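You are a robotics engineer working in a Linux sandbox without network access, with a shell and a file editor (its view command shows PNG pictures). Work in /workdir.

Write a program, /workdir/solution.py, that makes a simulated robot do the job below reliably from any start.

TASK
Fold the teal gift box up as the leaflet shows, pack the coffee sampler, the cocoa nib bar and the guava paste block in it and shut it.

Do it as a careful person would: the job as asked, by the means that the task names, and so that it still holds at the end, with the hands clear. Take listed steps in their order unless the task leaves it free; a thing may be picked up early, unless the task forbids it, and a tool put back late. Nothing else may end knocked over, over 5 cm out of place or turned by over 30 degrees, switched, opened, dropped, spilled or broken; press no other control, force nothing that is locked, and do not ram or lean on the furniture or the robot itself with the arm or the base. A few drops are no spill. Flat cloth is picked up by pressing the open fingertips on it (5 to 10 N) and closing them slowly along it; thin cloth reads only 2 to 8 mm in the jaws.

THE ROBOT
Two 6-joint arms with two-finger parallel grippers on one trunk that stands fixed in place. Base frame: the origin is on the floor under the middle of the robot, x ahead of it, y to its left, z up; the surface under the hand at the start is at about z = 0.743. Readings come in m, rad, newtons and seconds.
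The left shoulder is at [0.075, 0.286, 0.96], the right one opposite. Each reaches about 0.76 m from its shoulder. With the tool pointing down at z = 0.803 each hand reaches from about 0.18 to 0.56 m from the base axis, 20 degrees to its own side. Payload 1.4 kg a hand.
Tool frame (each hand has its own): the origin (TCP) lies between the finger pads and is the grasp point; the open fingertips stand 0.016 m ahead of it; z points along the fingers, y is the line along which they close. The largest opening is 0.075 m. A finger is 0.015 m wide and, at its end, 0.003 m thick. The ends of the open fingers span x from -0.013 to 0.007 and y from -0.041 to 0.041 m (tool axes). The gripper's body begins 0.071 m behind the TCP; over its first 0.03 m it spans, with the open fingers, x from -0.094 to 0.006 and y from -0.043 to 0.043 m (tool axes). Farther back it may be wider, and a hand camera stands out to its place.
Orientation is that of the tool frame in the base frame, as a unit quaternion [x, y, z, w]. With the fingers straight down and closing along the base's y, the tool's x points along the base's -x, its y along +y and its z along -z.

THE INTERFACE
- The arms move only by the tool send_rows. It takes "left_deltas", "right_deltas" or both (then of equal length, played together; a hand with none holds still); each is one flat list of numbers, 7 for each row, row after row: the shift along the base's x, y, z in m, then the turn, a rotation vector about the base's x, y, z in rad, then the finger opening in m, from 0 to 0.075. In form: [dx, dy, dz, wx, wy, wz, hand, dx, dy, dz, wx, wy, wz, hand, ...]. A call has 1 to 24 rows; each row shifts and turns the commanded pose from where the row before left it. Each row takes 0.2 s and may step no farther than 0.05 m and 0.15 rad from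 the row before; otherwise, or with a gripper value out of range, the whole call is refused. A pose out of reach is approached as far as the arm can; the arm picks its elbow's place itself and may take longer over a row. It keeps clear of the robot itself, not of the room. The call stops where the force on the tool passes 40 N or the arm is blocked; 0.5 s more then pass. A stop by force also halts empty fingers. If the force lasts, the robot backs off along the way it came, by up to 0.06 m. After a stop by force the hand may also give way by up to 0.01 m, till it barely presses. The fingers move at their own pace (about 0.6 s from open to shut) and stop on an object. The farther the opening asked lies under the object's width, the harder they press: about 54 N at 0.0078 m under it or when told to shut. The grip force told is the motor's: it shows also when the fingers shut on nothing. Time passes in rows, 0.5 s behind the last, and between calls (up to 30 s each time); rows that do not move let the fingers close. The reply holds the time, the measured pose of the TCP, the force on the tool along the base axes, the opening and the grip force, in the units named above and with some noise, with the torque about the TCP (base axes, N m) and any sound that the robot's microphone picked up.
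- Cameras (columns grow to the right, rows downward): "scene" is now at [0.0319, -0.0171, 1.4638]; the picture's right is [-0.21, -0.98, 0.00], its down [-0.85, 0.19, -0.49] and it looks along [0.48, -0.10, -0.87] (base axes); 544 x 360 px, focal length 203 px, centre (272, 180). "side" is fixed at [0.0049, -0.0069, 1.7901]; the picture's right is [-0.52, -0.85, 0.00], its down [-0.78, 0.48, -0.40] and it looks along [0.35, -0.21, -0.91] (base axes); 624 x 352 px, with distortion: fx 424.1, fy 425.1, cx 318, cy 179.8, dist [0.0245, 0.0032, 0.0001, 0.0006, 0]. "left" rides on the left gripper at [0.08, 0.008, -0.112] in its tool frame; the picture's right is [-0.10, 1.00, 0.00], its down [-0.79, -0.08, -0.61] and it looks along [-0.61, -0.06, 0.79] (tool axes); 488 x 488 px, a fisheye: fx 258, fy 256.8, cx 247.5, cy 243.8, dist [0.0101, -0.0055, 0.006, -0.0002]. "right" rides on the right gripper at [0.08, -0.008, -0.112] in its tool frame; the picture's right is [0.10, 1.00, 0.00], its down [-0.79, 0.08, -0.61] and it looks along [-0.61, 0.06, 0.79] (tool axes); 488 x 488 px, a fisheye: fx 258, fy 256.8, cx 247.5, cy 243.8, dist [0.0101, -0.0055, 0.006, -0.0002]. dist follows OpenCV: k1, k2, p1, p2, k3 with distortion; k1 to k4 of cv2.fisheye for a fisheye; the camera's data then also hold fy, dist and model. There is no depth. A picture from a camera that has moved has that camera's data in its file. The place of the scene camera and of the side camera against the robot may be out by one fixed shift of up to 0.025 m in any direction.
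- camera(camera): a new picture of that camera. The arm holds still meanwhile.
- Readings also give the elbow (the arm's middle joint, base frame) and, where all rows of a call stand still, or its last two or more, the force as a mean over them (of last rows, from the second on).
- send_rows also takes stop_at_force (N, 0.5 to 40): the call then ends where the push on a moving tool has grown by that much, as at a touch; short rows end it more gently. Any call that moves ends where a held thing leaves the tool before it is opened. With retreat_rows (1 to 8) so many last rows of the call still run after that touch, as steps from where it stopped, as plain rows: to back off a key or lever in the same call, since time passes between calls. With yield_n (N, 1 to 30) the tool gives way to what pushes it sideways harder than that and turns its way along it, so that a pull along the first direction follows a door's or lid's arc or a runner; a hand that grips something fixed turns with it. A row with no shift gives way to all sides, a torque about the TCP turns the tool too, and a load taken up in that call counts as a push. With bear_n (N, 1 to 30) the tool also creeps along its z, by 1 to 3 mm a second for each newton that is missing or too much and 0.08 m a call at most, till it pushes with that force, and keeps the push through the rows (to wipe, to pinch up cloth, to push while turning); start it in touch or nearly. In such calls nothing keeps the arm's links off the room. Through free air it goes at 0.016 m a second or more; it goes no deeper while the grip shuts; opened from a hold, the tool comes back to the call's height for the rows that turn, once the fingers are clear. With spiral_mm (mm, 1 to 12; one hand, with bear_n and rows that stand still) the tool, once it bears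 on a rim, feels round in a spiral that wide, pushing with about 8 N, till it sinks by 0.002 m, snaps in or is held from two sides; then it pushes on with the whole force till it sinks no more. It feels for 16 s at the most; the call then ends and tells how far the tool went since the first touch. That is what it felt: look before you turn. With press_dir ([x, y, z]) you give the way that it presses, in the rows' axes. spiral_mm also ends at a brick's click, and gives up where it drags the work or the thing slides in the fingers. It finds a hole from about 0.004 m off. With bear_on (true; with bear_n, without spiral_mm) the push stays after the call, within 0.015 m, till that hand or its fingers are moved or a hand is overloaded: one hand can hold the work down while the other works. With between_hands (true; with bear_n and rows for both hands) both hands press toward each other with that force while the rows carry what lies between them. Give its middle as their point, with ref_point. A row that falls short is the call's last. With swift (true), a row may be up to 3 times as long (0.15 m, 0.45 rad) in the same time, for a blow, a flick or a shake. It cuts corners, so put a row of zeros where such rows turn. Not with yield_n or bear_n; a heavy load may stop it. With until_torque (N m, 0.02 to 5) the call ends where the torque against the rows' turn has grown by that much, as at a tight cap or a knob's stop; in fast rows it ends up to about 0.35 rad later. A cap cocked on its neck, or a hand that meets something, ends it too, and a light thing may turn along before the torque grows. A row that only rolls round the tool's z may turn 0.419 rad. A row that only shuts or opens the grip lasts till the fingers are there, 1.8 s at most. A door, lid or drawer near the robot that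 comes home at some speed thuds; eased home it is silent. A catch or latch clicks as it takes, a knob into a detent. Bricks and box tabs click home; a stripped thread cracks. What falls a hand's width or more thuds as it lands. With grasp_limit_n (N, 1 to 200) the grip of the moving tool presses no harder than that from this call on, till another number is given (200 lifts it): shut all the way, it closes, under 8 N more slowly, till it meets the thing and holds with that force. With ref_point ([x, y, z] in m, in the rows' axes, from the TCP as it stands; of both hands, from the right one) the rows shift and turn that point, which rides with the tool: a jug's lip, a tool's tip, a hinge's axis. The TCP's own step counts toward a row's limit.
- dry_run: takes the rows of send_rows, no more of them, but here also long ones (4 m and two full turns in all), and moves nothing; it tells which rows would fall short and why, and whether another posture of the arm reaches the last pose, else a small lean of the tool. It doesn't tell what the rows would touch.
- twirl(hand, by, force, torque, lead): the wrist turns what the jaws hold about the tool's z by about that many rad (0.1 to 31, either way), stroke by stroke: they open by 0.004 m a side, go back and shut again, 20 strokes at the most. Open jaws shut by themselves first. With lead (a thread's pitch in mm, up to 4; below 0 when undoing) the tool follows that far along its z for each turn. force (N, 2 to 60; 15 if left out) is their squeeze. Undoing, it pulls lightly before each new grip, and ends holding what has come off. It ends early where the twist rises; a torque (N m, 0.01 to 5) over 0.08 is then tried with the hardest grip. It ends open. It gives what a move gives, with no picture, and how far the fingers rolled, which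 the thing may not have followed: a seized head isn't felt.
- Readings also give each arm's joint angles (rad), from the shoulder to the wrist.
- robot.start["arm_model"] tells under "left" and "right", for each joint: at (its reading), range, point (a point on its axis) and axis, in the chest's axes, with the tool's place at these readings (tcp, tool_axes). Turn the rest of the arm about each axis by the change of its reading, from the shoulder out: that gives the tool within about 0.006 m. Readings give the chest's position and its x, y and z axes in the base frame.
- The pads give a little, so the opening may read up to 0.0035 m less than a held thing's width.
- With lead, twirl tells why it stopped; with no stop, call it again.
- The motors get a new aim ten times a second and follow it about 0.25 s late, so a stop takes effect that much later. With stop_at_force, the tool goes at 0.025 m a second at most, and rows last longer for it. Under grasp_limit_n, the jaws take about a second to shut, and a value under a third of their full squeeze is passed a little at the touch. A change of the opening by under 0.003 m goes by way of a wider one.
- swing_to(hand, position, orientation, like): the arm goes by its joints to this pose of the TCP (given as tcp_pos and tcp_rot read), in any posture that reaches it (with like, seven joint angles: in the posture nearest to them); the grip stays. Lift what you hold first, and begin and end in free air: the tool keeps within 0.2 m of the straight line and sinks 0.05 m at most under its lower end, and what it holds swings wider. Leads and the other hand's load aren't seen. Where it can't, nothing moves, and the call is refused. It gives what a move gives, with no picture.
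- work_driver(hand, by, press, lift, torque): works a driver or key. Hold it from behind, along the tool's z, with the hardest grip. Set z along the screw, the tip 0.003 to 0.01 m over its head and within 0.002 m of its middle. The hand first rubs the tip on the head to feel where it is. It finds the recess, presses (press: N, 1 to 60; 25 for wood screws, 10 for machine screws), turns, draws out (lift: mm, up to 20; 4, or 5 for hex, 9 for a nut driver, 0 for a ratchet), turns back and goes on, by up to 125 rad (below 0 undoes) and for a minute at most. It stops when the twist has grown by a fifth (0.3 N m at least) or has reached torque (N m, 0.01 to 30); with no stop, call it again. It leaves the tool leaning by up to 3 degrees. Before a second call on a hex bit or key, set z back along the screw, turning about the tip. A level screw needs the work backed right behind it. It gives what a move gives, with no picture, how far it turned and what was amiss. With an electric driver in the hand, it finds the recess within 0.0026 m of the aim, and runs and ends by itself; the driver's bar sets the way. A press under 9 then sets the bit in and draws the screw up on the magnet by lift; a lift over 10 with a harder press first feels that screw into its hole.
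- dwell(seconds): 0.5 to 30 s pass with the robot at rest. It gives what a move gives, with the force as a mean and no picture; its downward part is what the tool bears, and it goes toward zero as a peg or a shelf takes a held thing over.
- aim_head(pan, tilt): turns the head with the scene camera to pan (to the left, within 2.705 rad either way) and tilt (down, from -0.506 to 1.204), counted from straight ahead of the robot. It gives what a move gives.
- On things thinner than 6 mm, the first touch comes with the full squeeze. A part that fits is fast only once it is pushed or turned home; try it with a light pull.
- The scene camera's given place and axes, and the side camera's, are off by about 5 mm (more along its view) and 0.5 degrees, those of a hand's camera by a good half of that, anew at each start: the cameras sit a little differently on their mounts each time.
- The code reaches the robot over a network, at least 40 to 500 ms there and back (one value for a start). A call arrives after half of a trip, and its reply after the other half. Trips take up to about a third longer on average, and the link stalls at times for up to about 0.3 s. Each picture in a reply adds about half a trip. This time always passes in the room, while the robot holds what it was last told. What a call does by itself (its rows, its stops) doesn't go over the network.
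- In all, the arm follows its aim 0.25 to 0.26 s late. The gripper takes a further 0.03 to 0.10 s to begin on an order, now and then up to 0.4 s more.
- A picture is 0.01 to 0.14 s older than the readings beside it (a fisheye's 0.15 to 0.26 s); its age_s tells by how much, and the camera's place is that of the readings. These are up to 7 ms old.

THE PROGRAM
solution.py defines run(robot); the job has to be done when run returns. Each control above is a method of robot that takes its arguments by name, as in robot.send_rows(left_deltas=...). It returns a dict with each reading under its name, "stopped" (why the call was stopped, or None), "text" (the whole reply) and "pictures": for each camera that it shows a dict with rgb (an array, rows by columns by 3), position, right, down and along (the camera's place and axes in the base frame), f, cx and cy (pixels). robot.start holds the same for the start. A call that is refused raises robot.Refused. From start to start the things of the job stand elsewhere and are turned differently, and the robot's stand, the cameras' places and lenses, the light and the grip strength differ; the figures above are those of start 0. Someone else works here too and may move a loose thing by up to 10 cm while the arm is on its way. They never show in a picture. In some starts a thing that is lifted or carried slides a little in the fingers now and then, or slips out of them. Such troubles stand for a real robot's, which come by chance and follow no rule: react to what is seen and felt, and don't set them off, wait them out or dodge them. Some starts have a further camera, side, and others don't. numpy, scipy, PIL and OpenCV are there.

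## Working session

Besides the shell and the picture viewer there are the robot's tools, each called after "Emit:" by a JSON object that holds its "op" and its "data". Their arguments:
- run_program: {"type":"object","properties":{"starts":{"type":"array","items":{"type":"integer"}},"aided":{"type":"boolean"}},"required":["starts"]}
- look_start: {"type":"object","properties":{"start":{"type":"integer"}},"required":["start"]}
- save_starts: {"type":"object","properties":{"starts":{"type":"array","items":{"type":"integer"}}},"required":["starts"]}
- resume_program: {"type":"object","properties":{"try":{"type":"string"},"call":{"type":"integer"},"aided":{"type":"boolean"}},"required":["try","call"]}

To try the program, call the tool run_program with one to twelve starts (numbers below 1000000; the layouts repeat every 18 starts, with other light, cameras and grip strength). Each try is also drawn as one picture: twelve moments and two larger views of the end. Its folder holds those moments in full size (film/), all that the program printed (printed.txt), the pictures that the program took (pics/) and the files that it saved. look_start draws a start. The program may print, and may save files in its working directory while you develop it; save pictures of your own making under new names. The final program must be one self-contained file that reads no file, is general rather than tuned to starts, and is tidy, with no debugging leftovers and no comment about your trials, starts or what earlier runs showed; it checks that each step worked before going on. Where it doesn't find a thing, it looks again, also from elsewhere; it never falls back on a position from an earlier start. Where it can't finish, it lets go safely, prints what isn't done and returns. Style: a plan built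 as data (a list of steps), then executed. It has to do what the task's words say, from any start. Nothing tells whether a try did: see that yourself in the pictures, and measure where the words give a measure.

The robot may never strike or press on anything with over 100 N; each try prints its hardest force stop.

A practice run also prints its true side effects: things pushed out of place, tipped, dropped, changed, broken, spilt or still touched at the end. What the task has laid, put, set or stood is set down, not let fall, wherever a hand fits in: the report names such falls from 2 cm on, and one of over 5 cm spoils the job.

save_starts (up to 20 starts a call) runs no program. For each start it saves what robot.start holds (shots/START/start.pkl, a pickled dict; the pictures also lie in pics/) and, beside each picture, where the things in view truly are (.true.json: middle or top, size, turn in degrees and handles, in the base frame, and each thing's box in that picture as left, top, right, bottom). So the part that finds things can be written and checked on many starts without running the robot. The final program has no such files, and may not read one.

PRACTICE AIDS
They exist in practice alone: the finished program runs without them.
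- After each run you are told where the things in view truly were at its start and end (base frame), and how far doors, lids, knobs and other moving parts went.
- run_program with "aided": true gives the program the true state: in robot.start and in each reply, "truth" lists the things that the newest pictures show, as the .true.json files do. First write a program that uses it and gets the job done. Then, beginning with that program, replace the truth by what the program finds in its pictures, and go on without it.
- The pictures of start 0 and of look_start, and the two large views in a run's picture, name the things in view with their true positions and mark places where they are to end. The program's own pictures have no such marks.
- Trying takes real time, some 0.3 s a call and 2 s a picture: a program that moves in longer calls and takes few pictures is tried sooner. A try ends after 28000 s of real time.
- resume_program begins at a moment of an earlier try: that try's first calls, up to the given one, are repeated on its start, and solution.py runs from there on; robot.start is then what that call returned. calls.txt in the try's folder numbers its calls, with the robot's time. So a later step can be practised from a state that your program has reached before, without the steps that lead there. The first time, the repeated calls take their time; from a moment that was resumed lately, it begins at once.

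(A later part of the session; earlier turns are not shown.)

Emit:
{"op": "run_program", "data": {"starts": [72,73,74,75,80,82,83,84,85,86,87,88], "aided": true}}

```text
start 72: the program ran to its end; ended at 1235 s after 673 calls; force stops 1, the hardest at 40 N; side effects: none; picture: runs/075_start72/film.png
truly, at the start (base frame, m): teal gift box middle [0.292, -0.061, 0.744], turned -117.0 degrees; coffee sampler middle [0.227, 0.172, 0.753], turned 57.0 degrees; teal gift box inside top [0.295, -0.063, 0.746], turned -117.0 degrees; cocoa nib bar middle [0.474, 0.234, 0.751], turned -112.0 degrees; guava paste block middle [0.447, -0.566, 0.751], turned -110.0 degrees; teal gift box right back ear middle [0.318, -0.212, 0.744], turned to 0.0 degrees (shut 90.0, open 0.0); teal gift box right lid wing middle [0.408, -0.245, 0.744], turned to 0.0 degrees (shut 90.0, open 0.0); teal gift box back wall middle [0.376, -0.104, 0.744], turned to -0.0 degrees (shut 90.0, open 0.0); teal gift box left front ear middle [0.265, 0.09, 0.744], turned to -0.0 degrees (shut 90.0, open 0.0); teal gift box right outer wall middle [0.232, -0.177, 0.744], turned to 0.0 degrees (shut 90.0, open 0.0); teal gift box lid middle [0.458, -0.146, 0.744], turned to -0.0 degrees (shut 90.0, open 0.0); teal gift box left outer wall middle [0.352, 0.056, 0.744], turned to 0.0 degrees (shut 90.0, open 0.0); teal gift box right wall top middle [0.216, -0.209, 0.744], turned to 0.0 degrees (shut 90.0, open 0.0); teal gift box front wall middle [0.208, -0.018, 0.744], turned to 0.0 degrees (shut 90.0, open 0.0); teal gift box left wall top middle [0.368, 0.088, 0.744], turned to 0.0 degrees (shut 90.0, open 0.0); teal gift box right inner wall middle [0.2, -0.241, 0.744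], turned to 0.0 degrees (shut 90.0, open 0.0)
truly, at the end (base frame, m): teal gift box middle [0.419, -0.007, 0.744], turned -90.0 degrees; coffee sampler middle [0.385, 0.376, 0.753], turned 92.0 degrees; teal gift box inside top [0.423, -0.007, 0.746], turned -90.0 degrees; cocoa nib bar middle [0.506, 0.378, 0.751], turned -91.0 degrees; guava paste block middle [0.447, -0.566, 0.751], turned -110.0 degrees; teal gift box left inner wall middle [0.418, 0.189, 0.776], turned to 22.5 degrees (shut 90.0, open 0.0); teal gift box left lid wing middle [0.487, 0.105, 0.87], turned to 0.9 degrees (shut 90.0, open 0.0); teal gift box left wall top middle [0.418, 0.159, 0.758], turned to -0.1 degrees (shut 90.0, open 0.0); teal gift box right lid wing middle [0.489, -0.118, 0.87], turned to -0.9 degrees (shut 90.0, open 0.0); teal gift box right wall top middle [0.42, -0.102, 0.81], turned to 89.5 degrees (shut 90.0, open 0.0); teal gift box left outer wall middle [0.419, 0.124, 0.751], turned to 11.2 degrees (shut 90.0, open 0.0); teal gift box right outer wall middle [0.42, -0.105, 0.777], turned to 89.6 degrees (shut 90.0, open 0.0); teal gift box left front ear middle [0.385, 0.088, 0.775], turned to 89.1 degrees (shut 90.0, open 0.0); teal gift box right front ear middle [0.386, -0.102, 0.775], turned to 89.5 degrees (shut 90.0, open 0.0); teal gift box left back ear middle [0.455, 0.089, 0.777], turned to 87.9 degrees (shut 90.0, open 0.0); teal gift box right inner wall middle [0.42, -0.098, 0.778], turned to 89.9 degrees (shut 90.0, open 0.0)
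truly, parts that move: teal gift box right back ear turns from 90 (shut) to 0 (open) degrees: 0 at the start, -3.6 to 150.6 on the way, 89.5 at the end; teal gift box right lid wing turns from 90 (shut) to 0 (open) degrees: 0 at the start, -7.4 to 0.3 on the way, -0.9 at the end; teal gift box back wall turns from 90 (shut) to 0 (open) degrees: -0 at the start, -0 to 86.7 on the way, 86.7 at the end; teal gift box left front ear turns from 90 (shut) to 0 (open) degrees: -0 at the start, -17.4 to 167.4 on the way, 89.1 at the end; teal gift box right outer wall turns from 90 (shut) to 0 (open) degrees: 0 at the start, -0.6 to 91.7 on the way, 89.6 at the end; teal gift box lid turns from 90 (shut) to 0 (open) degrees: -0 at the start, -1 to -0 on the way, -0.4 at the end; teal gift box left outer wall turns from 90 (shut) to 0 (open) degrees: 0 at the start, -0.1 to 83.5 on the way, 11.2 at the end; teal gift box right wall top turns from 90 (shut) to 0 (open) degrees: 0 at the start, -0.5 to 89.9 on the way, 89.5 at the end

start 73: the program ran to its end; ended at 1867 s after 808 calls; force stops 0; side effects: none; picture: runs/075_start73/film.png
truly, at the start (base frame, m): teal gift box middle [0.248, 0.086, 0.744], turned -88.0 degrees; coffee sampler middle [0.475, 0.316, 0.753], turned 89.0 degrees; teal gift box inside top [0.252, 0.086, 0.746], turned -88.0 degrees; cocoa nib bar middle [0.464, 0.45, 0.751], turned -178.0 degrees; guava paste block middle [0.45, -0.203, 0.751], turned 27.0 degrees; teal gift box right outer wall middle [0.253, -0.045, 0.744], turned to 0.0 degrees (shut 90.0, open 0.0); teal gift box right wall top middle [0.254, -0.081, 0.744], turned to 0.0 degrees (shut 90.0, open 0.0); teal gift box left back ear middle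 [0.337, 0.211, 0.744], turned to 0.0 degrees (shut 90.0, open 0.0); teal gift box left wall top middle [0.242, 0.253, 0.744], turned to 0.0 degrees (shut 90.0, open 0.0); teal gift box right back ear middle [0.345, -0.033, 0.744], turned to 0.0 degrees (shut 90.0, open 0.0); teal gift box left inner wall middle [0.241, 0.288, 0.744], turned to 0.0 degrees (shut 90.0, open 0.0); teal gift box left outer wall middle [0.244, 0.217, 0.744], turned to 0.0 degrees (shut 90.0, open 0.0); teal gift box right inner wall middle [0.255, -0.116, 0.744], turned to 0.0 degrees (shut 90.0, open 0.0); teal gift box right front ear middle [0.16, -0.04, 0.744], turned to -0.0 degrees (shut 90.0, open 0.0); teal gift box left lid wing middle [0.431, 0.203, 0.744], turned to 0.0 degrees (shut 90.0, open 0.0); teal gift box back wall middle [0.342, 0.089, 0.744], turned to -0.0 degrees (shut 90.0, open 0.0)
truly, at the end (base frame, m): teal gift box middle [0.386, 0.002, 0.744], turned -89.0 degrees; coffee sampler middle [0.397, 0.057, 0.756], turned 88.0 degrees; guava paste block middle [0.393, -0.052, 0.754], turned 88.0 degrees; teal gift box left wall top middle [0.384, 0.097, 0.81], turned to 89.2 degrees (shut 90.0, open 0.0); teal gift box right wall top middle [0.387, -0.093, 0.81], turned to 80.0 degrees (shut 90.0, open 0.0); teal gift box left outer wall middle [0.384, 0.101, 0.777], turned to 89.6 degrees (shut 90.0, open 0.0); teal gift box right outer wall middle [0.387, -0.096, 0.777], turned to 89.7 degrees (shut 90.0, open 0.0); teal gift box right front ear middle [0.351, -0.093, 0.778], turned to 89.5 degrees (shut 90.0, open 0.0); teal gift box left front ear middle [0.348, 0.097, 0.778], turned to 89.5 degrees (shut 90.0, open 0.0); teal gift box right inner wall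 middle [0.387, -0.089, 0.779], turned to 99.3 degrees (shut 90.0, open 0.0); teal gift box left inner wall middle [0.385, 0.094, 0.778], turned to 90.2 degrees (shut 90.0, open 0.0); teal gift box left lid wing middle [0.385, 0.09, 0.783], turned to 89.1 degrees (shut 90.0, open 0.0); teal gift box right lid wing middle [0.387, -0.085, 0.783], turned to 89.1 degrees (shut 90.0, open 0.0); teal gift box left back ear middle [0.418, 0.098, 0.775], turned to 89.6 degrees (shut 90.0, open 0.0); teal gift box lid middle [0.386, 0.002, 0.807], turned to 91.0 degrees (shut 90.0, open 0.0); teal gift box tuck flap middle [0.327, 0.001, 0.776], turned to 88.5 degrees (shut 90.0, open 0.0)
truly, parts that move: teal gift box right outer wall turns from 90 (shut) to 0 (open) degrees: 0 at the start, -0.8 to 90.7 on the way, 89.7 at the end; teal gift box right wall top turns from 90 (shut) to 0 (open) degrees: 0 at the start, -0.3 to 83.5 on the way, 80 at the end; teal gift box left back ear turns from 90 (shut) to 0 (open) degrees: 0 at the start, -2.8 to 151 on the way, 89.6 at the end; teal gift box left wall top turns from 90 (shut) to 0 (open) degrees: 0 at the start, -0.8 to 91.3 on the way, 89.2 at the end; teal gift box right back ear turns from 90 (shut) to 0 (open) degrees: 0 at the start, -2.6 to 152.2 on the way, 89.5 at the end; teal gift box left inner wall turns from 90 (shut) to 0 (open) degrees: 0 at the start, -0.1 to 111.1 on the way, 90.2 at the end; teal gift box left outer wall turns from 90 (shut) to 0 (open) degrees: 0 at the start, -0.1 to 90.6 on the way, 89.6 at the end; teal gift box right inner wall turns from 90 (shut) to 0 (open) degrees: 0 at the start, -0.2 to 108.1 on the way, 99.3 at the end

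start 74: the program ran to its end; ended at 1562 s after 815 calls; force stops 0; side effects: none; picture: runs/075_start74/film.png
truly, at the start (base frame, m): teal gift box middle [0.257, 0.012, 0.744], turned -97.0 degrees; coffee sampler middle [0.327, 0.343, 0.753], turned 140.0 degrees; teal gift box inside top [0.261, 0.012, 0.746], turned -97.0 degrees; cocoa nib bar middle [0.514, 0.262, 0.751], turned 127.0 degrees; guava paste block middle [0.522, -0.292, 0.751], turned -103.0 degrees; teal gift box right back ear middle [0.333, -0.121, 0.744], turned to 0.0 degrees (shut 90.0, open 0.0); teal gift box left inner wall middle [0.283, 0.213, 0.744], turned to 0.0 degrees (shut 90.0, open 0.0); teal gift box left wall top middle [0.278, 0.178, 0.744], turned to 0.0 degrees (shut 90.0, open 0.0); teal gift box left back ear middle [0.365, 0.122, 0.744], turned to 0.0 degrees (shut 90.0, open 0.0); teal gift box back wall middle [0.351, 0.0, 0.744], turned to -0.0 degrees (shut 90.0, open 0.0); teal gift box left outer wall middle [0.274, 0.142, 0.744], turned to 0.0 degrees (shut 90.0, open 0.0); teal gift box right outer wall middle [0.24, -0.118, 0.744], turned to 0.0 degrees (shut 90.0, open 0.0); teal gift box right wall top middle [0.236, -0.153, 0.744], turned to 0.0 degrees (shut 90.0, open 0.0); teal gift box right lid wing middle [0.429, -0.122, 0.744], turned to 0.0 degrees (shut 90.0, open 0.0); teal gift box lid middle [0.442, -0.012, 0.744], turned to -0.0 degrees (shut 90.0, open 0.0); teal gift box right inner wall middle [0.231, -0.188, 0.744], turned to 0.0 degrees (shut 90.0, open 0.0)
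truly, at the end (base frame, m): teal gift box middle [0.37, 0.008, 0.744], turned -87.0 degrees; coffee sampler middle [0.376, 0.061, 0.756], turned 93.0 degrees; teal gift box inside top [0.374, 0.008, 0.746], turned -87.0 degrees; cocoa nib bar middle [0.376, 0.01, 0.754], turned 91.0 degrees; guava paste block middle [0.378, -0.046, 0.754], turned -92.0 degrees; teal gift box left wall top middle [0.365, 0.103, 0.809], turned to 90.9 degrees (shut 90.0, open 0.0); teal gift box right wall top middle [0.376, -0.087, 0.81], turned to 81.3 degrees (shut 90.0, open 0.0); teal gift box left outer wall middle [0.364, 0.106, 0.777], turned to 89.6 degrees (shut 90.0, open 0.0); teal gift box right front ear middle [0.341, -0.089, 0.777], turned to 89.5 degrees (shut 90.0, open 0.0); teal gift box left front ear middle [0.329, 0.101, 0.777], turned to 89.5 degrees (shut 90.0, open 0.0); teal gift box right outer wall middle [0.376, -0.09, 0.777], turned to 89.6 degrees (shut 90.0, open 0.0); teal gift box left inner wall middle [0.365, 0.099, 0.777], turned to 88.4 degrees (shut 90.0, open 0.0); teal gift box left back ear middle [0.398, 0.105, 0.775], turned to 89.6 degrees (shut 90.0, open 0.0); teal gift box left lid wing middle [0.366, 0.093, 0.783], turned to 93.9 degrees (shut 90.0, open 0.0); teal gift box right inner wall middle [0.376, -0.083, 0.779], turned to 97.9 degrees (shut 90.0, open 0.0); teal gift box right lid wing middle [0.376, -0.077, 0.783], turned to 93.5 degrees (shut 90.0, open 0.0)
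truly, parts that move: teal gift box right back ear turns from 90 (shut) to 0 (open) degrees: 0 at the start, -2.3 to 152 on the way, 89.6 at the end; teal gift box left inner wall turns from 90 (shut) to 0 (open) degrees: 0 at the start, -0.3 to 109.4 on the way, 88.4 at the end; teal gift box left wall top turns from 90 (shut) to 0 (open) degrees: 0 at the start, -0.5 to 97.8 on the way, 90.9 at the end; teal gift box left back ear turns from 90 (shut) to 0 (open) degrees: 0 at the start, -1.9 to 153.5 on the way, 89.6 at the end; teal gift box back wall turns from 90 (shut) to 0 (open) degrees: -0 at the start, -0 to 91.2 on the way, 91.2 at the end; teal gift box left outer wall turns from 90 (shut) to 0 (open) degrees: 0 at the start, -0.1 to 90.4 on the way, 89.6 at the end; teal gift box right outer wall turns from 90 (shut) to 0 (open) degrees: 0 at the start, -4 to 90.9 on the way, 89.6 at the end; teal gift box right wall top turns from 90 (shut) to 0 (open) degrees: 0 at the start, -0.5 to 96.6 on the way, 81.3 at the end

start 75: the program ran to its end; ended at 1514 s after 815 calls; force stops 0; side effects: none; picture: runs/075_start75/film.png
truly, at the start (base frame, m): teal gift box middle [0.289, -0.123, 0.744], turned -72.0 degrees; coffee sampler middle [0.252, 0.208, 0.753], turned 72.0 degrees; teal gift box inside top [0.293, -0.122, 0.746], turned -72.0 degrees; cocoa nib bar middle [0.404, 0.147, 0.751], turned 98.0 degrees; guava paste block middle [0.321, -0.471, 0.751], turned 154.0 degrees; teal gift box right outer wall middle [0.33, -0.248, 0.744], turned to 0.0 degrees (shut 90.0, open 0.0); teal gift box left wall top middle [0.237, 0.035, 0.744], turned to 0.0 degrees (shut 90.0, open 0.0); teal gift box left inner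 wall middle [0.226, 0.069, 0.744], turned to 0.0 degrees (shut 90.0, open 0.0); teal gift box left outer wall middle [0.248, 0.001, 0.744], turned to 0.0 degrees (shut 90.0, open 0.0); teal gift box right wall top middle [0.341, -0.282, 0.744], turned to 0.0 degrees (shut 90.0, open 0.0); teal gift box left back ear middle [0.339, 0.022, 0.744], turned to 0.0 degrees (shut 90.0, open 0.0); teal gift box right front ear middle [0.239, -0.268, 0.744], turned to -0.0 degrees (shut 90.0, open 0.0); teal gift box right inner wall middle [0.352, -0.315, 0.744], turned to 0.0 degrees (shut 90.0, open 0.0); teal gift box right back ear middle [0.416, -0.21, 0.744], turned to 0.0 degrees (shut 90.0, open 0.0); teal gift box left front ear middle [0.163, -0.036, 0.744], turned to -0.0 degrees (shut 90.0, open 0.0); teal gift box front wall middle [0.2, -0.152, 0.744], turned to 0.0 degrees (shut 90.0, open 0.0)
truly, at the end (base frame, m): teal gift box middle [0.38, -0.002, 0.744], turned -89.0 degrees; coffee sampler middle [0.39, 0.046, 0.756], turned 92.0 degrees; teal gift box inside top [0.384, -0.002, 0.746], turned -89.0 degrees; guava paste block middle [0.382, -0.057, 0.754], turned -93.0 degrees; teal gift box right wall top middle [0.381, -0.098, 0.81], turned to 88.9 degrees (shut 90.0, open 0.0); teal gift box left wall top middle [0.378, 0.093, 0.81], turned to 90.4 degrees (shut 90.0, open 0.0); teal gift box right outer wall middle [0.381, -0.101, 0.777], turned to 89.6 degrees (shut 90.0, open 0.0); teal gift box right inner wall middle [0.381, -0.094, 0.778], turned to 90.4 degrees (shut 90.0, open 0.0); teal gift box right lid wing middle [0.381, -0.09, 0.783], turned to 89.1 degrees (shut 90.0, open 0.0); teal gift box left outer wall middle [0.378, 0.096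, 0.777], turned to 89.6 degrees (shut 90.0, open 0.0); teal gift box left front ear middle [0.342, 0.092, 0.778], turned to 89.5 degrees (shut 90.0, open 0.0); teal gift box left inner wall middle [0.378, 0.089, 0.777], turned to 89.0 degrees (shut 90.0, open 0.0); teal gift box left lid wing middle [0.379, 0.085, 0.783], turned to 89.1 degrees (shut 90.0, open 0.0); teal gift box left back ear middle [0.412, 0.093, 0.775], turned to 89.6 degrees (shut 90.0, open 0.0); teal gift box lid middle [0.38, -0.002, 0.807], turned to 91.0 degrees (shut 90.0, open 0.0); teal gift box tuck flap middle [0.321, -0.003, 0.776], turned to 88.5 degrees (shut 90.0, open 0.0)
truly, parts that move: teal gift box right outer wall turns from 90 (shut) to 0 (open) degrees: 0 at the start, -0.7 to 90.6 on the way, 89.6 at the end; teal gift box left wall top turns from 90 (shut) to 0 (open) degrees: 0 at the start, -1.1 to 92.2 on the way, 90.4 at the end; teal gift box left inner wall turns from 90 (shut) to 0 (open) degrees: 0 at the start, -0.2 to 112.3 on the way, 89 at the end; teal gift box left outer wall turns from 90 (shut) to 0 (open) degrees: 0 at the start, -0.1 to 90.6 on the way, 89.6 at the end; teal gift box right wall top turns from 90 (shut) to 0 (open) degrees: 0 at the start, -0.7 to 92.2 on the way, 88.9 at the end; teal gift box left back ear turns from 90 (shut) to 0 (open) degrees: 0 at the start, -2.8 to 147.6 on the way, 89.6 at the end; teal gift box right front ear turns from 90 (shut) to 0 (open) degrees: -0 at the start, -16.2 to 169.1 on the way, 89.6 at the end; teal gift box right inner wall turns from 90 (shut) to 0 (open) degrees: 0 at the start, -0.2 to 110.2 on the way, 90.4 at the end

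start 80: the program ran to its end; ended at 1590 s after 796 calls; force stops 0; side effects: none; picture: runs/075_start80/film.png
truly, at the start (base frame, m): teal gift box middle [0.453, 0.06, 0.744], turned -124.0 degrees; coffee sampler middle [0.321, 0.226, 0.753], turned 84.0 degrees; teal gift box inside top [0.456, 0.057, 0.746], turned -124.0 degrees; cocoa nib bar middle [0.571, 0.402, 0.751], turned -58.0 degrees; guava paste block middle [0.509, -0.345, 0.751], turned 114.0 degrees; teal gift box right inner wall middle [0.341, -0.109, 0.744], turned to 0.0 degrees (shut 90.0, open 0.0); teal gift box right wall top middle [0.361, -0.079, 0.744], turned to 0.0 degrees (shut 90.0, open 0.0); teal gift box right outer wall middle [0.381, -0.05, 0.744], turned to 0.0 degrees (shut 90.0, open 0.0); teal gift box right front ear middle [0.308, 0.009, 0.744], turned to -0.0 degrees (shut 90.0, open 0.0); teal gift box left front ear middle [0.444, 0.213, 0.744], turned to -0.0 degrees (shut 90.0, open 0.0); teal gift box front wall middle [0.375, 0.111, 0.744], turned to 0.0 degrees (shut 90.0, open 0.0); teal gift box right back ear middle [0.463, -0.094, 0.744], turned to 0.0 degrees (shut 90.0, open 0.0); teal gift box left outer wall middle [0.526, 0.169, 0.744], turned to 0.0 degrees (shut 90.0, open 0.0); teal gift box left wall top middle [0.545, 0.199, 0.744], turned to 0.0 degrees (shut 90.0, open 0.0); teal gift box back wall middle [0.532, 0.008, 0.744], turned to -0.0 degrees (shut 90.0, open 0.0); teal gift box right lid wing middle [0.548, -0.137, 0.744], turned to 0.0 degrees (shut 90.0, open 0.0)
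truly, at the end (base frame, m): teal gift box middle [0.371, 0.004, 0.744], turned -91.0 degrees; coffee sampler middle [0.382, 0.059, 0.756], turned 88.0 degrees; teal gift box inside top [0.375, 0.004, 0.746], turned -91.0 degrees; cocoa nib bar middle [0.379, 0.009, 0.754], turned -94.0 degrees; guava paste block middle [0.379, -0.048, 0.754], turned 85.0 degrees; teal gift box left wall top middle [0.372, 0.099, 0.809], turned to 90.6 degrees (shut 90.0, open 0.0); teal gift box right wall top middle [0.369, -0.092, 0.81], turned to 89.1 degrees (shut 90.0, open 0.0); teal gift box left outer wall middle [0.372, 0.102, 0.777], turned to 89.6 degrees (shut 90.0, open 0.0); teal gift box right outer wall middle [0.369, -0.095, 0.777], turned to 89.6 degrees (shut 90.0, open 0.0); teal gift box left front ear middle [0.337, 0.099, 0.777], turned to 89.6 degrees (shut 90.0, open 0.0); teal gift box right front ear middle [0.334, -0.091, 0.777], turned to 89.6 degrees (shut 90.0, open 0.0); teal gift box left inner wall middle [0.372, 0.095, 0.777], turned to 88.8 degrees (shut 90.0, open 0.0); teal gift box left lid wing middle [0.372, 0.091, 0.783], turned to 89.1 degrees (shut 90.0, open 0.0); teal gift box right inner wall middle [0.369, -0.088, 0.778], turned to 90.3 degrees (shut 90.0, open 0.0); teal gift box right lid wing middle [0.37, -0.084, 0.783], turned to 89.1 degrees (shut 90.0, open 0.0); teal gift box left back ear middle [0.405, 0.098, 0.775], turned to 89.6 degrees (shut 90.0, open 0.0)
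truly, parts that move: teal gift box right inner wall turns from 90 (shut) to 0 (open) degrees: 0 at the start, -0.2 to 110.6 on the way, 90.3 at the end; teal gift box right wall top turns from 90 (shut) to 0 (open) degrees: 0 at the start, -0.4 to 90 on the way, 89.1 at the end; teal gift box right outer wall turns from 90 (shut) to 0 (open) degrees: 0 at the start, -1.1 to 90.8 on the way, 89.6 at the end; teal gift box right front ear turns from 90 (shut) to 0 (open) degrees: -0 at the start, -14.9 to 172 on the way, 89.6 at the end; teal gift box left front ear turns from 90 (shut) to 0 (open) degrees: -0 at the start, -14.9 to 167.7 on the way, 89.6 at the end; teal gift box front wall turns from 90 (shut) to 0 (open) degrees: 0 at the start, 0 to 143.4 on the way, 87.4 at the end; teal gift box right back ear turns from 90 (shut) to 0 (open) degrees: 0 at the start, -5.1 to 154.9 on the way, 89.5 at the end; teal gift box left outer wall turns from 90 (shut) to 0 (open) degrees: 0 at the start, -0.1 to 90.5 on the way, 89.6 at the end

start 82: the program ran to its end; ended at 1546 s after 836 calls; force stops 0; side effects: none; picture: runs/075_start82/film.png
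truly, at the start (base frame, m): teal gift box middle [0.294, -0.003, 0.744], turned -106.0 degrees; coffee sampler middle [0.523, 0.189, 0.753], turned -86.0 degrees; teal gift box inside top [0.297, -0.004, 0.746], turned -106.0 degrees; cocoa nib bar middle [0.396, 0.335, 0.751], turned -76.0 degrees; guava paste block middle [0.217, -0.305, 0.751], turned -53.0 degrees; teal gift box right back ear middle [0.348, -0.147, 0.744], turned to 0.0 degrees (shut 90.0, open 0.0); teal gift box right outer wall middle [0.257, -0.129, 0.744], turned to 0.0 degrees (shut 90.0, open 0.0); teal gift box back wall middle [0.384, -0.029, 0.744], turned to -0.0 degrees (shut 90.0, open 0.0); teal gift box right wall top middle [0.247, -0.163, 0.744], turned to 0.0 degrees (shut 90.0, open 0.0); teal gift box right inner wall middle [0.237, -0.197, 0.744], turned to 0.0 degrees (shut 90.0, open 0.0); teal gift box left outer wall middle [0.33, 0.123, 0.744], turned to 0.0 degrees (shut 90.0, open 0.0); teal gift box left wall top middle [0.34, 0.157, 0.744], turned to 0.0 degrees (shut 90.0, open 0.0); teal gift box left front ear middle [0.239, 0.14, 0.744], turned to -0.0 degrees (shut 90.0, open 0.0); teal gift box right front ear middle [0.17, -0.095, 0.744], turned to -0.0 degrees (shut 90.0, open 0.0); teal gift box left inner wall middle [0.35, 0.191, 0.744], turned to 0.0 degrees (shut 90.0, open 0.0); teal gift box right lid wing middle [0.442, -0.162, 0.744], turned to 0.0 degrees (shut 90.0, open 0.0)
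truly, at the end (base frame, m): teal gift box middle [0.379, 0.001, 0.744], turned -90.0 degrees; coffee sampler middle [0.388, 0.054, 0.756], turned -89.0 degrees; teal gift box inside top [0.383, 0.001, 0.746], turned -90.0 degrees; cocoa nib bar middle [0.382, 0.003, 0.754], turned -92.0 degrees; guava paste block middle [0.385, -0.052, 0.754], turned -91.0 degrees; teal gift box left wall top middle [0.379, 0.096, 0.809], turned to 90.4 degrees (shut 90.0, open 0.0); teal gift box right wall top middle [0.38, -0.094, 0.81], turned to 84.2 degrees (shut 90.0, open 0.0); teal gift box left outer wall middle [0.379, 0.1, 0.777], turned to 89.6 degrees (shut 90.0, open 0.0); teal gift box left front ear middle [0.344, 0.096, 0.777], turned to 89.5 degrees (shut 90.0, open 0.0); teal gift box right outer wall middle [0.38, -0.097, 0.777], turned to 89.6 degrees (shut 90.0, open 0.0); teal gift box left inner wall middle [0.379, 0.093, 0.777], turned to 88.9 degrees (shut 90.0, open 0.0); teal gift box right front ear middle [0.344, -0.094, 0.777], turned to 89.6 degrees (shut 90.0, open 0.0); teal gift box left lid wing middle [0.38, 0.087, 0.783], turned to 92.3 degrees (shut 90.0, open 0.0); teal gift box left back ear middle [0.413, 0.096, 0.775], turned to 89.6 degrees (shut 90.0, open 0.0); teal gift box right inner wall middle [0.38, -0.09, 0.778], turned to 95.2 degrees (shut 90.0, open 0.0); teal gift box right back ear middle [0.413, -0.094, 0.775], turned to 89.6 degrees (shut 90.0, open 0.0)
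truly, parts that move: teal gift box right back ear turns from 90 (shut) to 0 (open) degrees: 0 at the start, -7.4 to 160.9 on the way, 89.6 at the end; teal gift box right outer wall turns from 90 (shut) to 0 (open) degrees: 0 at the start, -3.5 to 91 on the way, 89.6 at the end; teal gift box back wall turns from 90 (shut) to 0 (open) degrees: -0 at the start, -0 to 91.2 on the way, 91.2 at the end; teal gift box right wall top turns from 90 (shut) to 0 (open) degrees: 0 at the start, -0.5 to 92.7 on the way, 84.2 at the end; teal gift box right inner wall turns from 90 (shut) to 0 (open) degrees: 0 at the start, -0.2 to 109.9 on the way, 95.2 at the end; teal gift box left outer wall turns from 90 (shut) to 0 (open) degrees: 0 at the start, -0.1 to 90.4 on the way, 89.6 at the end; teal gift box left wall top turns from 90 (shut) to 0 (open) degrees: 0 at the start, -1.1 to 95.3 on the way, 90.4 at the end; teal gift box left front ear turns from 90 (shut) to 0 (open) degrees: -0 at the start, -18.2 to 162.2 on the way, 89.5 at the end

start 83: the program ran to its end; ended at 1920 s after 944 calls; force stops 0; side effects: none; picture: runs/075_start83/film.png
truly, at the start (base frame, m): teal gift box middle [0.263, -0.136, 0.744], turned -122.0 degrees; coffee sampler middle [0.22, 0.16, 0.753], turned -90.0 degrees; teal gift box inside top [0.267, -0.138, 0.746], turned -122.0 degrees; cocoa nib bar middle [0.485, 0.256, 0.751], turned -20.0 degrees; guava paste block middle [0.38, -0.412, 0.751], turned 143.0 degrees; teal gift box back wall middle [0.344, -0.186, 0.744], turned to -0.0 degrees (shut 90.0, open 0.0); teal gift box right back ear middle [0.278, -0.289, 0.744], turned to 0.0 degrees (shut 90.0, open 0.0); teal gift box lid middle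 [0.422, -0.234, 0.744], turned to -0.0 degrees (shut 90.0, open 0.0); teal gift box right lid wing middle [0.365, -0.329, 0.744], turned to 0.0 degrees (shut 90.0, open 0.0); teal gift box right outer wall middle [0.195, -0.248, 0.744], turned to 0.0 degrees (shut 90.0, open 0.0); teal gift box right wall top middle [0.176, -0.279, 0.744], turned to 0.0 degrees (shut 90.0, open 0.0); teal gift box left front ear middle [0.249, 0.016, 0.744], turned to -0.0 degrees (shut 90.0, open 0.0); teal gift box right inner wall middle [0.158, -0.309, 0.744], turned to 0.0 degrees (shut 90.0, open 0.0); teal gift box left back ear middle [0.407, -0.081, 0.744], turned to 0.0 degrees (shut 90.0, open 0.0); teal gift box left wall top middle [0.351, 0.006, 0.744], turned to 0.0 degrees (shut 90.0, open 0.0); teal gift box left inner wall middle [0.369, 0.036, 0.744], turned to 0.0 degrees (shut 90.0, open 0.0)
truly, at the end (base frame, m): teal gift box middle [0.388, 0.007, 0.744], turned -90.0 degrees; coffee sampler middle [0.399, 0.06, 0.756], turned -88.0 degrees; teal gift box inside top [0.392, 0.007, 0.746], turned -90.0 degrees; cocoa nib bar middle [0.397, 0.009, 0.754], turned -94.0 degrees; teal gift box right wall top middle [0.389, -0.088, 0.81], turned to 83.7 degrees (shut 90.0, open 0.0); teal gift box left wall top middle [0.387, 0.102, 0.81], turned to 89.6 degrees (shut 90.0, open 0.0); teal gift box right outer wall middle [0.389, -0.091, 0.777], turned to 89.6 degrees (shut 90.0, open 0.0); teal gift box left outer wall middle [0.387, 0.106, 0.777], turned to 89.6 degrees (shut 90.0, open 0.0); teal gift box left front ear middle [0.352, 0.102, 0.777], turned to 89.5 degrees (shut 90.0, open 0.0); teal gift box right inner wall middle [0.389, -0.084, 0.778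], turned to 95.6 degrees (shut 90.0, open 0.0); teal gift box right lid wing middle [0.389, -0.08, 0.783], turned to 89.1 degrees (shut 90.0, open 0.0); teal gift box left inner wall middle [0.387, 0.098, 0.778], turned to 89.7 degrees (shut 90.0, open 0.0); teal gift box left lid wing middle [0.388, 0.094, 0.783], turned to 89.1 degrees (shut 90.0, open 0.0); teal gift box right back ear middle [0.422, -0.088, 0.775], turned to 89.6 degrees (shut 90.0, open 0.0); teal gift box left back ear middle [0.421, 0.102, 0.775], turned to 89.6 degrees (shut 90.0, open 0.0); teal gift box lid middle [0.388, 0.007, 0.807], turned to 91.0 degrees (shut 90.0, open 0.0)
truly, parts that move: teal gift box back wall turns from 90 (shut) to 0 (open) degrees: -0 at the start, -0 to 91.2 on the way, 91.2 at the end; teal gift box right back ear turns from 90 (shut) to 0 (open) degrees: 0 at the start, -2.6 to 151.8 on the way, 89.6 at the end; teal gift box lid turns from 90 (shut) to 0 (open) degrees: -0 at the start, -3.6 to 91.1 on the way, 91 at the end; teal gift box right lid wing turns from 90 (shut) to 0 (open) degrees: 0 at the start, -4.7 to 148.3 on the way, 89.1 at the end; teal gift box right outer wall turns from 90 (shut) to 0 (open) degrees: 0 at the start, -1.2 to 91.2 on the way, 89.6 at the end; teal gift box right wall top turns from 90 (shut) to 0 (open) degrees: 0 at the start, -0.6 to 86.8 on the way, 83.7 at the end; teal gift box left front ear turns from 90 (shut) to 0 (open) degrees: -0 at the start, -17.4 to 172 on the way, 89.5 at the end; teal gift box right inner wall turns from 90 (shut) to 0 (open) degrees: 0 at the start, -0.4 to 109.9 on the way, 95.6 at the end

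start 84: the program ran to its end; ended at 1350 s after 719 calls; force stops 2, the hardest at 40 N; side effects: none; picture: runs/075_start84/film.png
truly, at the start (base frame, m): teal gift box middle [0.356, 0.123, 0.744], turned -124.0 degrees; coffee sampler middle [0.235, 0.32, 0.753], turned 31.0 degrees; teal gift box inside top [0.359, 0.121, 0.746], turned -124.0 degrees; cocoa nib bar middle [0.405, 0.344, 0.751], turned -47.0 degrees; guava paste block middle [0.434, -0.264, 0.751], turned 62.0 degrees; teal gift box right wall top middle [0.263, -0.015, 0.744], turned to 0.0 degrees (shut 90.0, open 0.0); teal gift box right inner wall middle [0.244, -0.045, 0.744], turned to 0.0 degrees (shut 90.0, open 0.0); teal gift box right outer wall middle [0.283, 0.014, 0.744], turned to 0.0 degrees (shut 90.0, open 0.0); teal gift box left front ear middle [0.347, 0.277, 0.744], turned to -0.0 degrees (shut 90.0, open 0.0); teal gift box front wall middle [0.278, 0.175, 0.744], turned to 0.0 degrees (shut 90.0, open 0.0); teal gift box right back ear middle [0.365, -0.03, 0.744], turned to 0.0 degrees (shut 90.0, open 0.0); teal gift box right front ear middle [0.211, 0.073, 0.744], turned to -0.0 degrees (shut 90.0, open 0.0); teal gift box left outer wall middle [0.429, 0.232, 0.744], turned to 0.0 degrees (shut 90.0, open 0.0); teal gift box left wall top middle [0.448, 0.262, 0.744], turned to 0.0 degrees (shut 90.0, open 0.0); teal gift box left inner wall middle [0.468, 0.292, 0.744], turned to 0.0 degrees (shut 90.0, open 0.0); teal gift box right lid wing middle [0.45, -0.073, 0.744], turned to 0.0 degrees (shut 90.0, open 0.0)
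truly, at the end (base frame, m): teal gift box middle [0.454, -0.004, 0.744], turned -86.0 degrees; coffee sampler middle [0.384, 0.48, 0.753], turned 88.0 degrees; teal gift box inside top [0.458, -0.004, 0.746], turned -86.0 degrees; cocoa nib bar middle [0.47, 0.41, 0.751], turned -90.0 degrees; guava paste block middle [0.409, -0.376, 0.751], turned 90.0 degrees; teal gift box left inner wall middle [0.442, 0.189, 0.781], turned to 26.7 degrees (shut 90.0, open 0.0); teal gift box right wall top middle [0.462, -0.142, 0.799], turned to 38.7 degrees (shut 90.0, open 0.0); teal gift box left wall top middle [0.443, 0.161, 0.76], turned to 0.8 degrees (shut 90.0, open 0.0); teal gift box left lid wing middle [0.53, 0.112, 0.868], turned to 0.8 degrees (shut 90.0, open 0.0); teal gift box right inner wall middle [0.46, -0.112, 0.812], turned to 72.2 degrees (shut 90.0, open 0.0); teal gift box left front ear middle [0.405, 0.101, 0.779], turned to 62.5 degrees (shut 90.0, open 0.0); teal gift box left outer wall middle [0.446, 0.126, 0.752], turned to 12.7 degrees (shut 90.0, open 0.0); teal gift box right lid wing middle [0.544, -0.11, 0.868], turned to 0.1 degrees (shut 90.0, open 0.0); teal gift box right outer wall middle [0.461, -0.122, 0.77], turned to 51.6 degrees (shut 90.0, open 0.0); teal gift box right front ear middle [0.421, -0.102, 0.779], turned to 87.9 degrees (shut 90.0, open 0.0); teal gift box left back ear middle [0.488, 0.098, 0.78], turned to 79.8 degrees (shut 90.0, open 0.0)
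truly, parts that move: teal gift box right wall top turns from 90 (shut) to 0 (open) degrees: 0 at the start, -0.5 to 73.9 on the way, 38.7 at the end; teal gift box right inner wall turns from 90 (shut) to 0 (open) degrees: 0 at the start, -0.7 to 123.4 on the way, 72.2 at the end; teal gift box right outer wall turns from 90 (shut) to 0 (open) degrees: 0 at the start, -0.5 to 90.9 on the way, 51.6 at the end; teal gift box left front ear turns from 90 (shut) to 0 (open) degrees: -0 at the start, -17.8 to 165.9 on the way, 62.5 at the end; teal gift box front wall turns from 90 (shut) to 0 (open) degrees: 0 at the start, 0 to 144.3 on the way, 81.4 at the end; teal gift box right back ear turns from 90 (shut) to 0 (open) degrees: 0 at the start, -6 to 156.4 on the way, 85.7 at the end; teal gift box right front ear turns from 90 (shut) to 0 (open) degrees: -0 at the start, -17.8 to 170 on the way, 87.9 at the end; teal gift box left outer wall turns from 90 (shut) to 0 (open) degrees: 0 at the start, -0.1 to 83.5 on the way, 12.7 at the end

start 85: the program ran to its end; ended at 1747 s after 923 calls; force stops 1, the hardest at 40 N; side effects: none; picture: runs/075_start85/film.png
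truly, at the start (base frame, m): teal gift box middle [0.537, -0.005, 0.744], turned 125.0 degrees; coffee sampler middle [0.397, 0.261, 0.753], turned 68.0 degrees; teal gift box inside top [0.534, -0.007, 0.746], turned 125.0 degrees; cocoa nib bar middle [0.57, 0.272, 0.751], turned -86.0 degrees; guava paste block middle [0.433, -0.356, 0.751], turned 151.0 degrees; teal gift box tuck flap middle [0.311, -0.162, 0.744], turned to -0.0 degrees (shut 90.0, open 0.0); teal gift box right lid wing middle [0.32, -0.02, 0.744], turned to 0.0 degrees (shut 90.0, open 0.0); teal gift box lid middle [0.384, -0.111, 0.744], turned to -0.0 degrees (shut 90.0, open 0.0); teal gift box right back ear middle [0.391, 0.043, 0.744], turned to 0.0 degrees (shut 90.0, open 0.0); teal gift box back wall middle [0.459, -0.059, 0.744], turned to -0.0 degrees (shut 90.0, open 0.0); teal gift box left lid wing middle [0.446, -0.203, 0.744], turned to 0.0 degrees (shut 90.0, open 0.0); teal gift box left back ear middle [0.53, -0.158, 0.744], turned to 0.0 degrees (shut 90.0, open 0.0); teal gift box right outer wall middle [0.462, 0.103, 0.744], turned to 0.0 degrees (shut 90.0, open 0.0); teal gift box right wall top middle [0.442, 0.132, 0.744], turned to 0.0 degrees (shut 90.0, open 0.0); teal gift box right inner wall middle [0.422, 0.161, 0.744], turned to 0.0 degrees (shut 90.0, open 0.0); teal gift box left outer wall middle [0.612, -0.113, 0.744], turned to 0.0 degrees (shut 90.0, open 0.0)
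truly, at the end (base frame, m): teal gift box middle [0.372, 0.01, 0.744], turned -87.0 degrees; coffee sampler middle [0.38, 0.06, 0.756], turned 91.0 degrees; cocoa nib bar middle [0.381, 0.011, 0.754], turned -91.0 degrees; guava paste block middle [0.383, -0.046, 0.754], turned 90.0 degrees; teal gift box left wall top middle [0.367, 0.105, 0.81], turned to 89.8 degrees (shut 90.0, open 0.0); teal gift box right wall top middle [0.376, -0.085, 0.81], turned to 88.1 degrees (shut 90.0, open 0.0); teal gift box left outer wall middle [0.367, 0.108, 0.777], turned to 89.6 degrees (shut 90.0, open 0.0); teal gift box right front ear middle [0.34, -0.087, 0.778], turned to 89.6 degrees (shut 90.0, open 0.0); teal gift box right outer wall middle [0.377, -0.088, 0.777], turned to 89.6 degrees (shut 90.0, open 0.0); teal gift box left front ear middle [0.331, 0.103, 0.778], turned to 89.6 degrees (shut 90.0, open 0.0); teal gift box left inner wall middle [0.367, 0.101, 0.778], turned to 89.5 degrees (shut 90.0, open 0.0); teal gift box left lid wing middle [0.368, 0.097, 0.783], turned to 89.1 degrees (shut 90.0, open 0.0); teal gift box right inner wall middle [0.376, -0.081, 0.778], turned to 91.3 degrees (shut 90.0, open 0.0); teal gift box left back ear middle [0.4, 0.107, 0.775], turned to 89.6 degrees (shut 90.0, open 0.0); teal gift box lid middle [0.372, 0.01, 0.807], turned to 91.0 degrees (shut 90.0, open 0.0); teal gift box front wall middle [0.308, 0.007, 0.777], turned to 86.0 degrees (shut 90.0, open 0.0)
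truly, parts that move: teal gift box tuck flap turns from 90 (shut) to 0 (open) degrees: -0 at the start, -0 to 133.8 on the way, 88.5 at the end; teal gift box right lid wing turns from 90 (shut) to 0 (open) degrees: 0 at the start, -1.4 to 151.3 on the way, 89.1 at the end; teal gift box lid turns from 90 (shut) to 0 (open) degrees: -0 at the start, -2.3 to 91.1 on the way, 91 at the end; teal gift box right back ear turns from 90 (shut) to 0 (open) degrees: 0 at the start, -2.2 to 156.8 on the way, 89.5 at the end; teal gift box back wall turns from 90 (shut) to 0 (open) degrees: -0 at the start, -0 to 91.2 on the way, 91.2 at the end; teal gift box left lid wing turns from 90 (shut) to 0 (open) degrees: 0 at the start, -1.6 to 147.9 on the way, 89.1 at the end; teal gift box left back ear turns from 90 (shut) to 0 (open) degrees: 0 at the start, -2.3 to 153.2 on the way, 89.6 at the end; teal gift box right outer wall turns from 90 (shut) to 0 (open) degrees: 0 at the start, -1.2 to 90.6 on the way, 89.6 at the end

start 86: the program ran to its end; ended at 2133 s after 980 calls; force stops 0; side effects: none; picture: runs/075_start86/film.png
truly, at the start (base frame, m): teal gift box middle [0.488, 0.061, 0.744], turned 73.0 degrees; coffee sampler middle [0.232, 0.424, 0.753], turned 39.0 degrees; teal gift box inside top [0.484, 0.063, 0.746], turned 73.0 degrees; cocoa nib bar middle [0.242, 0.301, 0.751], turned 61.0 degrees; guava paste block middle [0.39, -0.302, 0.751], turned -29.0 degrees; teal gift box right lid wing middle [0.341, 0.222, 0.744], turned to 0.0 degrees (shut 90.0, open 0.0); teal gift box left lid wing middle [0.277, 0.009, 0.744], turned to 0.0 degrees (shut 90.0, open 0.0); teal gift box left back ear middle [0.364, -0.029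, 0.744], turned to 0.0 degrees (shut 90.0, open 0.0); teal gift box right back ear middle [0.434, 0.205, 0.744], turned to 0.0 degrees (shut 90.0, open 0.0); teal gift box lid middle [0.309, 0.115, 0.744], turned to -0.0 degrees (shut 90.0, open 0.0); teal gift box tuck flap middle [0.224, 0.141, 0.744], turned to -0.0 degrees (shut 90.0, open 0.0); teal gift box back wall middle [0.398, 0.089, 0.744], turned to -0.0 degrees (shut 90.0, open 0.0); teal gift box left wall top middle [0.44, -0.098, 0.744], turned to 0.0 degrees (shut 90.0, open 0.0); teal gift box left inner wall middle [0.43, -0.132, 0.744], turned to 0.0 degrees (shut 90.0, open 0.0); teal gift box left outer wall middle [0.45, -0.064, 0.744], turned to 0.0 degrees (shut 90.0, open 0.0); teal gift box right outer wall middle [0.526, 0.187, 0.744], turned to 0.0 degrees (shut 90.0, open 0.0)
truly, at the end (base frame, m): teal gift box middle [0.385, 0.005, 0.744], turned -87.0 degrees; coffee sampler middle [0.391, 0.055, 0.756], turned 93.0 degrees; teal gift box inside top [0.389, 0.005, 0.746], turned -87.0 degrees; guava paste block middle [0.393, -0.049, 0.754], turned -90.0 degrees; teal gift box left wall top middle [0.38, 0.1, 0.809], turned to 90.7 degrees (shut 90.0, open 0.0); teal gift box left outer wall middle [0.38, 0.103, 0.777], turned to 89.6 degrees (shut 90.0, open 0.0); teal gift box left front ear middle [0.345, 0.098, 0.776], turned to 89.5 degrees (shut 90.0, open 0.0); teal gift box left inner wall middle [0.38, 0.096, 0.777], turned to 88.7 degrees (shut 90.0, open 0.0); teal gift box left lid wing middle [0.381, 0.092, 0.783], turned to 89.1 degrees (shut 90.0, open 0.0); teal gift box right wall top middle [0.39, -0.09, 0.81], turned to 89.3 degrees (shut 90.0, open 0.0);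 teal gift box left back ear middle [0.413, 0.102, 0.775], turned to 89.6 degrees (shut 90.0, open 0.0); teal gift box right front ear middle [0.356, -0.092, 0.776], turned to 89.5 degrees (shut 90.0, open 0.0); teal gift box right outer wall middle [0.391, -0.094, 0.777], turned to 89.6 degrees (shut 90.0, open 0.0); teal gift box right inner wall middle [0.39, -0.086, 0.778], turned to 90.1 degrees (shut 90.0, open 0.0); teal gift box right back ear middle [0.424, -0.088, 0.775], turned to 89.6 degrees (shut 90.0, open 0.0); teal gift box lid middle [0.385, 0.005, 0.807], turned to 91.0 degrees (shut 90.0, open 0.0)
truly, parts that move: teal gift box right lid wing turns from 90 (shut) to 0 (open) degrees: 0 at the start, -1.5 to 148.1 on the way, 89.1 at the end; teal gift box left lid wing turns from 90 (shut) to 0 (open) degrees: 0 at the start, -2.5 to 147.5 on the way, 89.1 at the end; teal gift box left back ear turns from 90 (shut) to 0 (open) degrees: 0 at the start, -2.6 to 155.9 on the way, 89.6 at the end; teal gift box right back ear turns from 90 (shut) to 0 (open) degrees: 0 at the start, -2.5 to 153.1 on the way, 89.6 at the end; teal gift box lid turns from 90 (shut) to 0 (open) degrees: -0 at the start, -1.4 to 91.1 on the way, 91 at the end; teal gift box tuck flap turns from 90 (shut) to 0 (open) degrees: -0 at the start, -0 to 128.7 on the way, 88.6 at the end; teal gift box back wall turns from 90 (shut) to 0 (open) degrees: -0 at the start, -0 to 91.2 on the way, 91.2 at the end; teal gift box left wall top turns from 90 (shut) to 0 (open) degrees: 0 at the start, -1 to 94.6 on the way, 90.7 at the end

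start 87: the program ran to its end; ended at 1804 s after 904 calls; force stops 0; side effects: none; picture: runs/075_start87/film.png
truly, at the start (base frame, m): teal gift box middle [0.304, -0.134, 0.744], turned -95.0 degrees; coffee sampler middle [0.54, 0.139, 0.753], turned 22.0 degrees; teal gift box inside top [0.308, -0.134, 0.746], turned -95.0 degrees; cocoa nib bar middle [0.482, 0.284, 0.751], turned 160.0 degrees; guava paste block middle [0.285, -0.43, 0.751], turned -169.0 degrees; teal gift box right outer wall middle [0.293, -0.265, 0.744], turned to 0.0 degrees (shut 90.0, open 0.0); teal gift box right back ear middle [0.386, -0.264, 0.744], turned to 0.0 degrees (shut 90.0, open 0.0); teal gift box back wall middle [0.398, -0.142, 0.744], turned to -0.0 degrees (shut 90.0, open 0.0); teal gift box right wall top middle [0.29, -0.3, 0.744], turned to 0.0 degrees (shut 90.0, open 0.0); teal gift box right inner wall middle [0.287, -0.336, 0.744], turned to 0.0 degrees (shut 90.0, open 0.0); teal gift box right front ear middle [0.202, -0.249, 0.744], turned to -0.0 degrees (shut 90.0, open 0.0); teal gift box right lid wing middle [0.482, -0.26, 0.744], turned to 0.0 degrees (shut 90.0, open 0.0); teal gift box front wall middle [0.211, -0.126, 0.744], turned to 0.0 degrees (shut 90.0, open 0.0); teal gift box lid middle [0.49, -0.149, 0.744], turned to -0.0 degrees (shut 90.0, open 0.0); teal gift box left back ear middle [0.406, -0.02, 0.744], turned to 0.0 degrees (shut 90.0, open 0.0); teal gift box left outer wall middle [0.315, -0.004, 0.744], turned to 0.0 degrees (shut 90.0, open 0.0)
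truly, at the end (base frame, m): teal gift box middle [0.385, -0.002, 0.744], turned -90.0 degrees; coffee sampler middle [0.389, 0.048, 0.756], turned 92.0 degrees; teal gift box inside top [0.389, -0.002, 0.746], turned -90.0 degrees; cocoa nib bar middle [0.392, -0.001, 0.754], turned 85.0 degrees; guava paste block middle [0.389, -0.056, 0.754], turned -93.0 degrees; teal gift box left wall top middle [0.385, 0.093, 0.81], turned to 89.5 degrees (shut 90.0, open 0.0); teal gift box right wall top middle [0.385, -0.097, 0.81], turned to 86.5 degrees (shut 90.0, open 0.0); teal gift box left outer wall middle [0.385, 0.097, 0.777], turned to 89.6 degrees (shut 90.0, open 0.0); teal gift box left front ear middle [0.348, 0.093, 0.778], turned to 89.7 degrees (shut 90.0, open 0.0); teal gift box left inner wall middle [0.385, 0.09, 0.778], turned to 89.8 degrees (shut 90.0, open 0.0); teal gift box right outer wall middle [0.385, -0.1, 0.777], turned to 89.6 degrees (shut 90.0, open 0.0); teal gift box left lid wing middle [0.384, 0.084, 0.784], turned to 92.7 degrees (shut 90.0, open 0.0); teal gift box right front ear middle [0.348, -0.097, 0.778], turned to 89.7 degrees (shut 90.0, open 0.0); teal gift box left back ear middle [0.418, 0.093, 0.775], turned to 89.6 degrees (shut 90.0, open 0.0); teal gift box right inner wall middle [0.385, -0.093, 0.778], turned to 92.9 degrees (shut 90.0, open 0.0); teal gift box right lid wing middle [0.384, -0.087, 0.784], turned to 93.3 degrees (shut 90.0, open 0.0)
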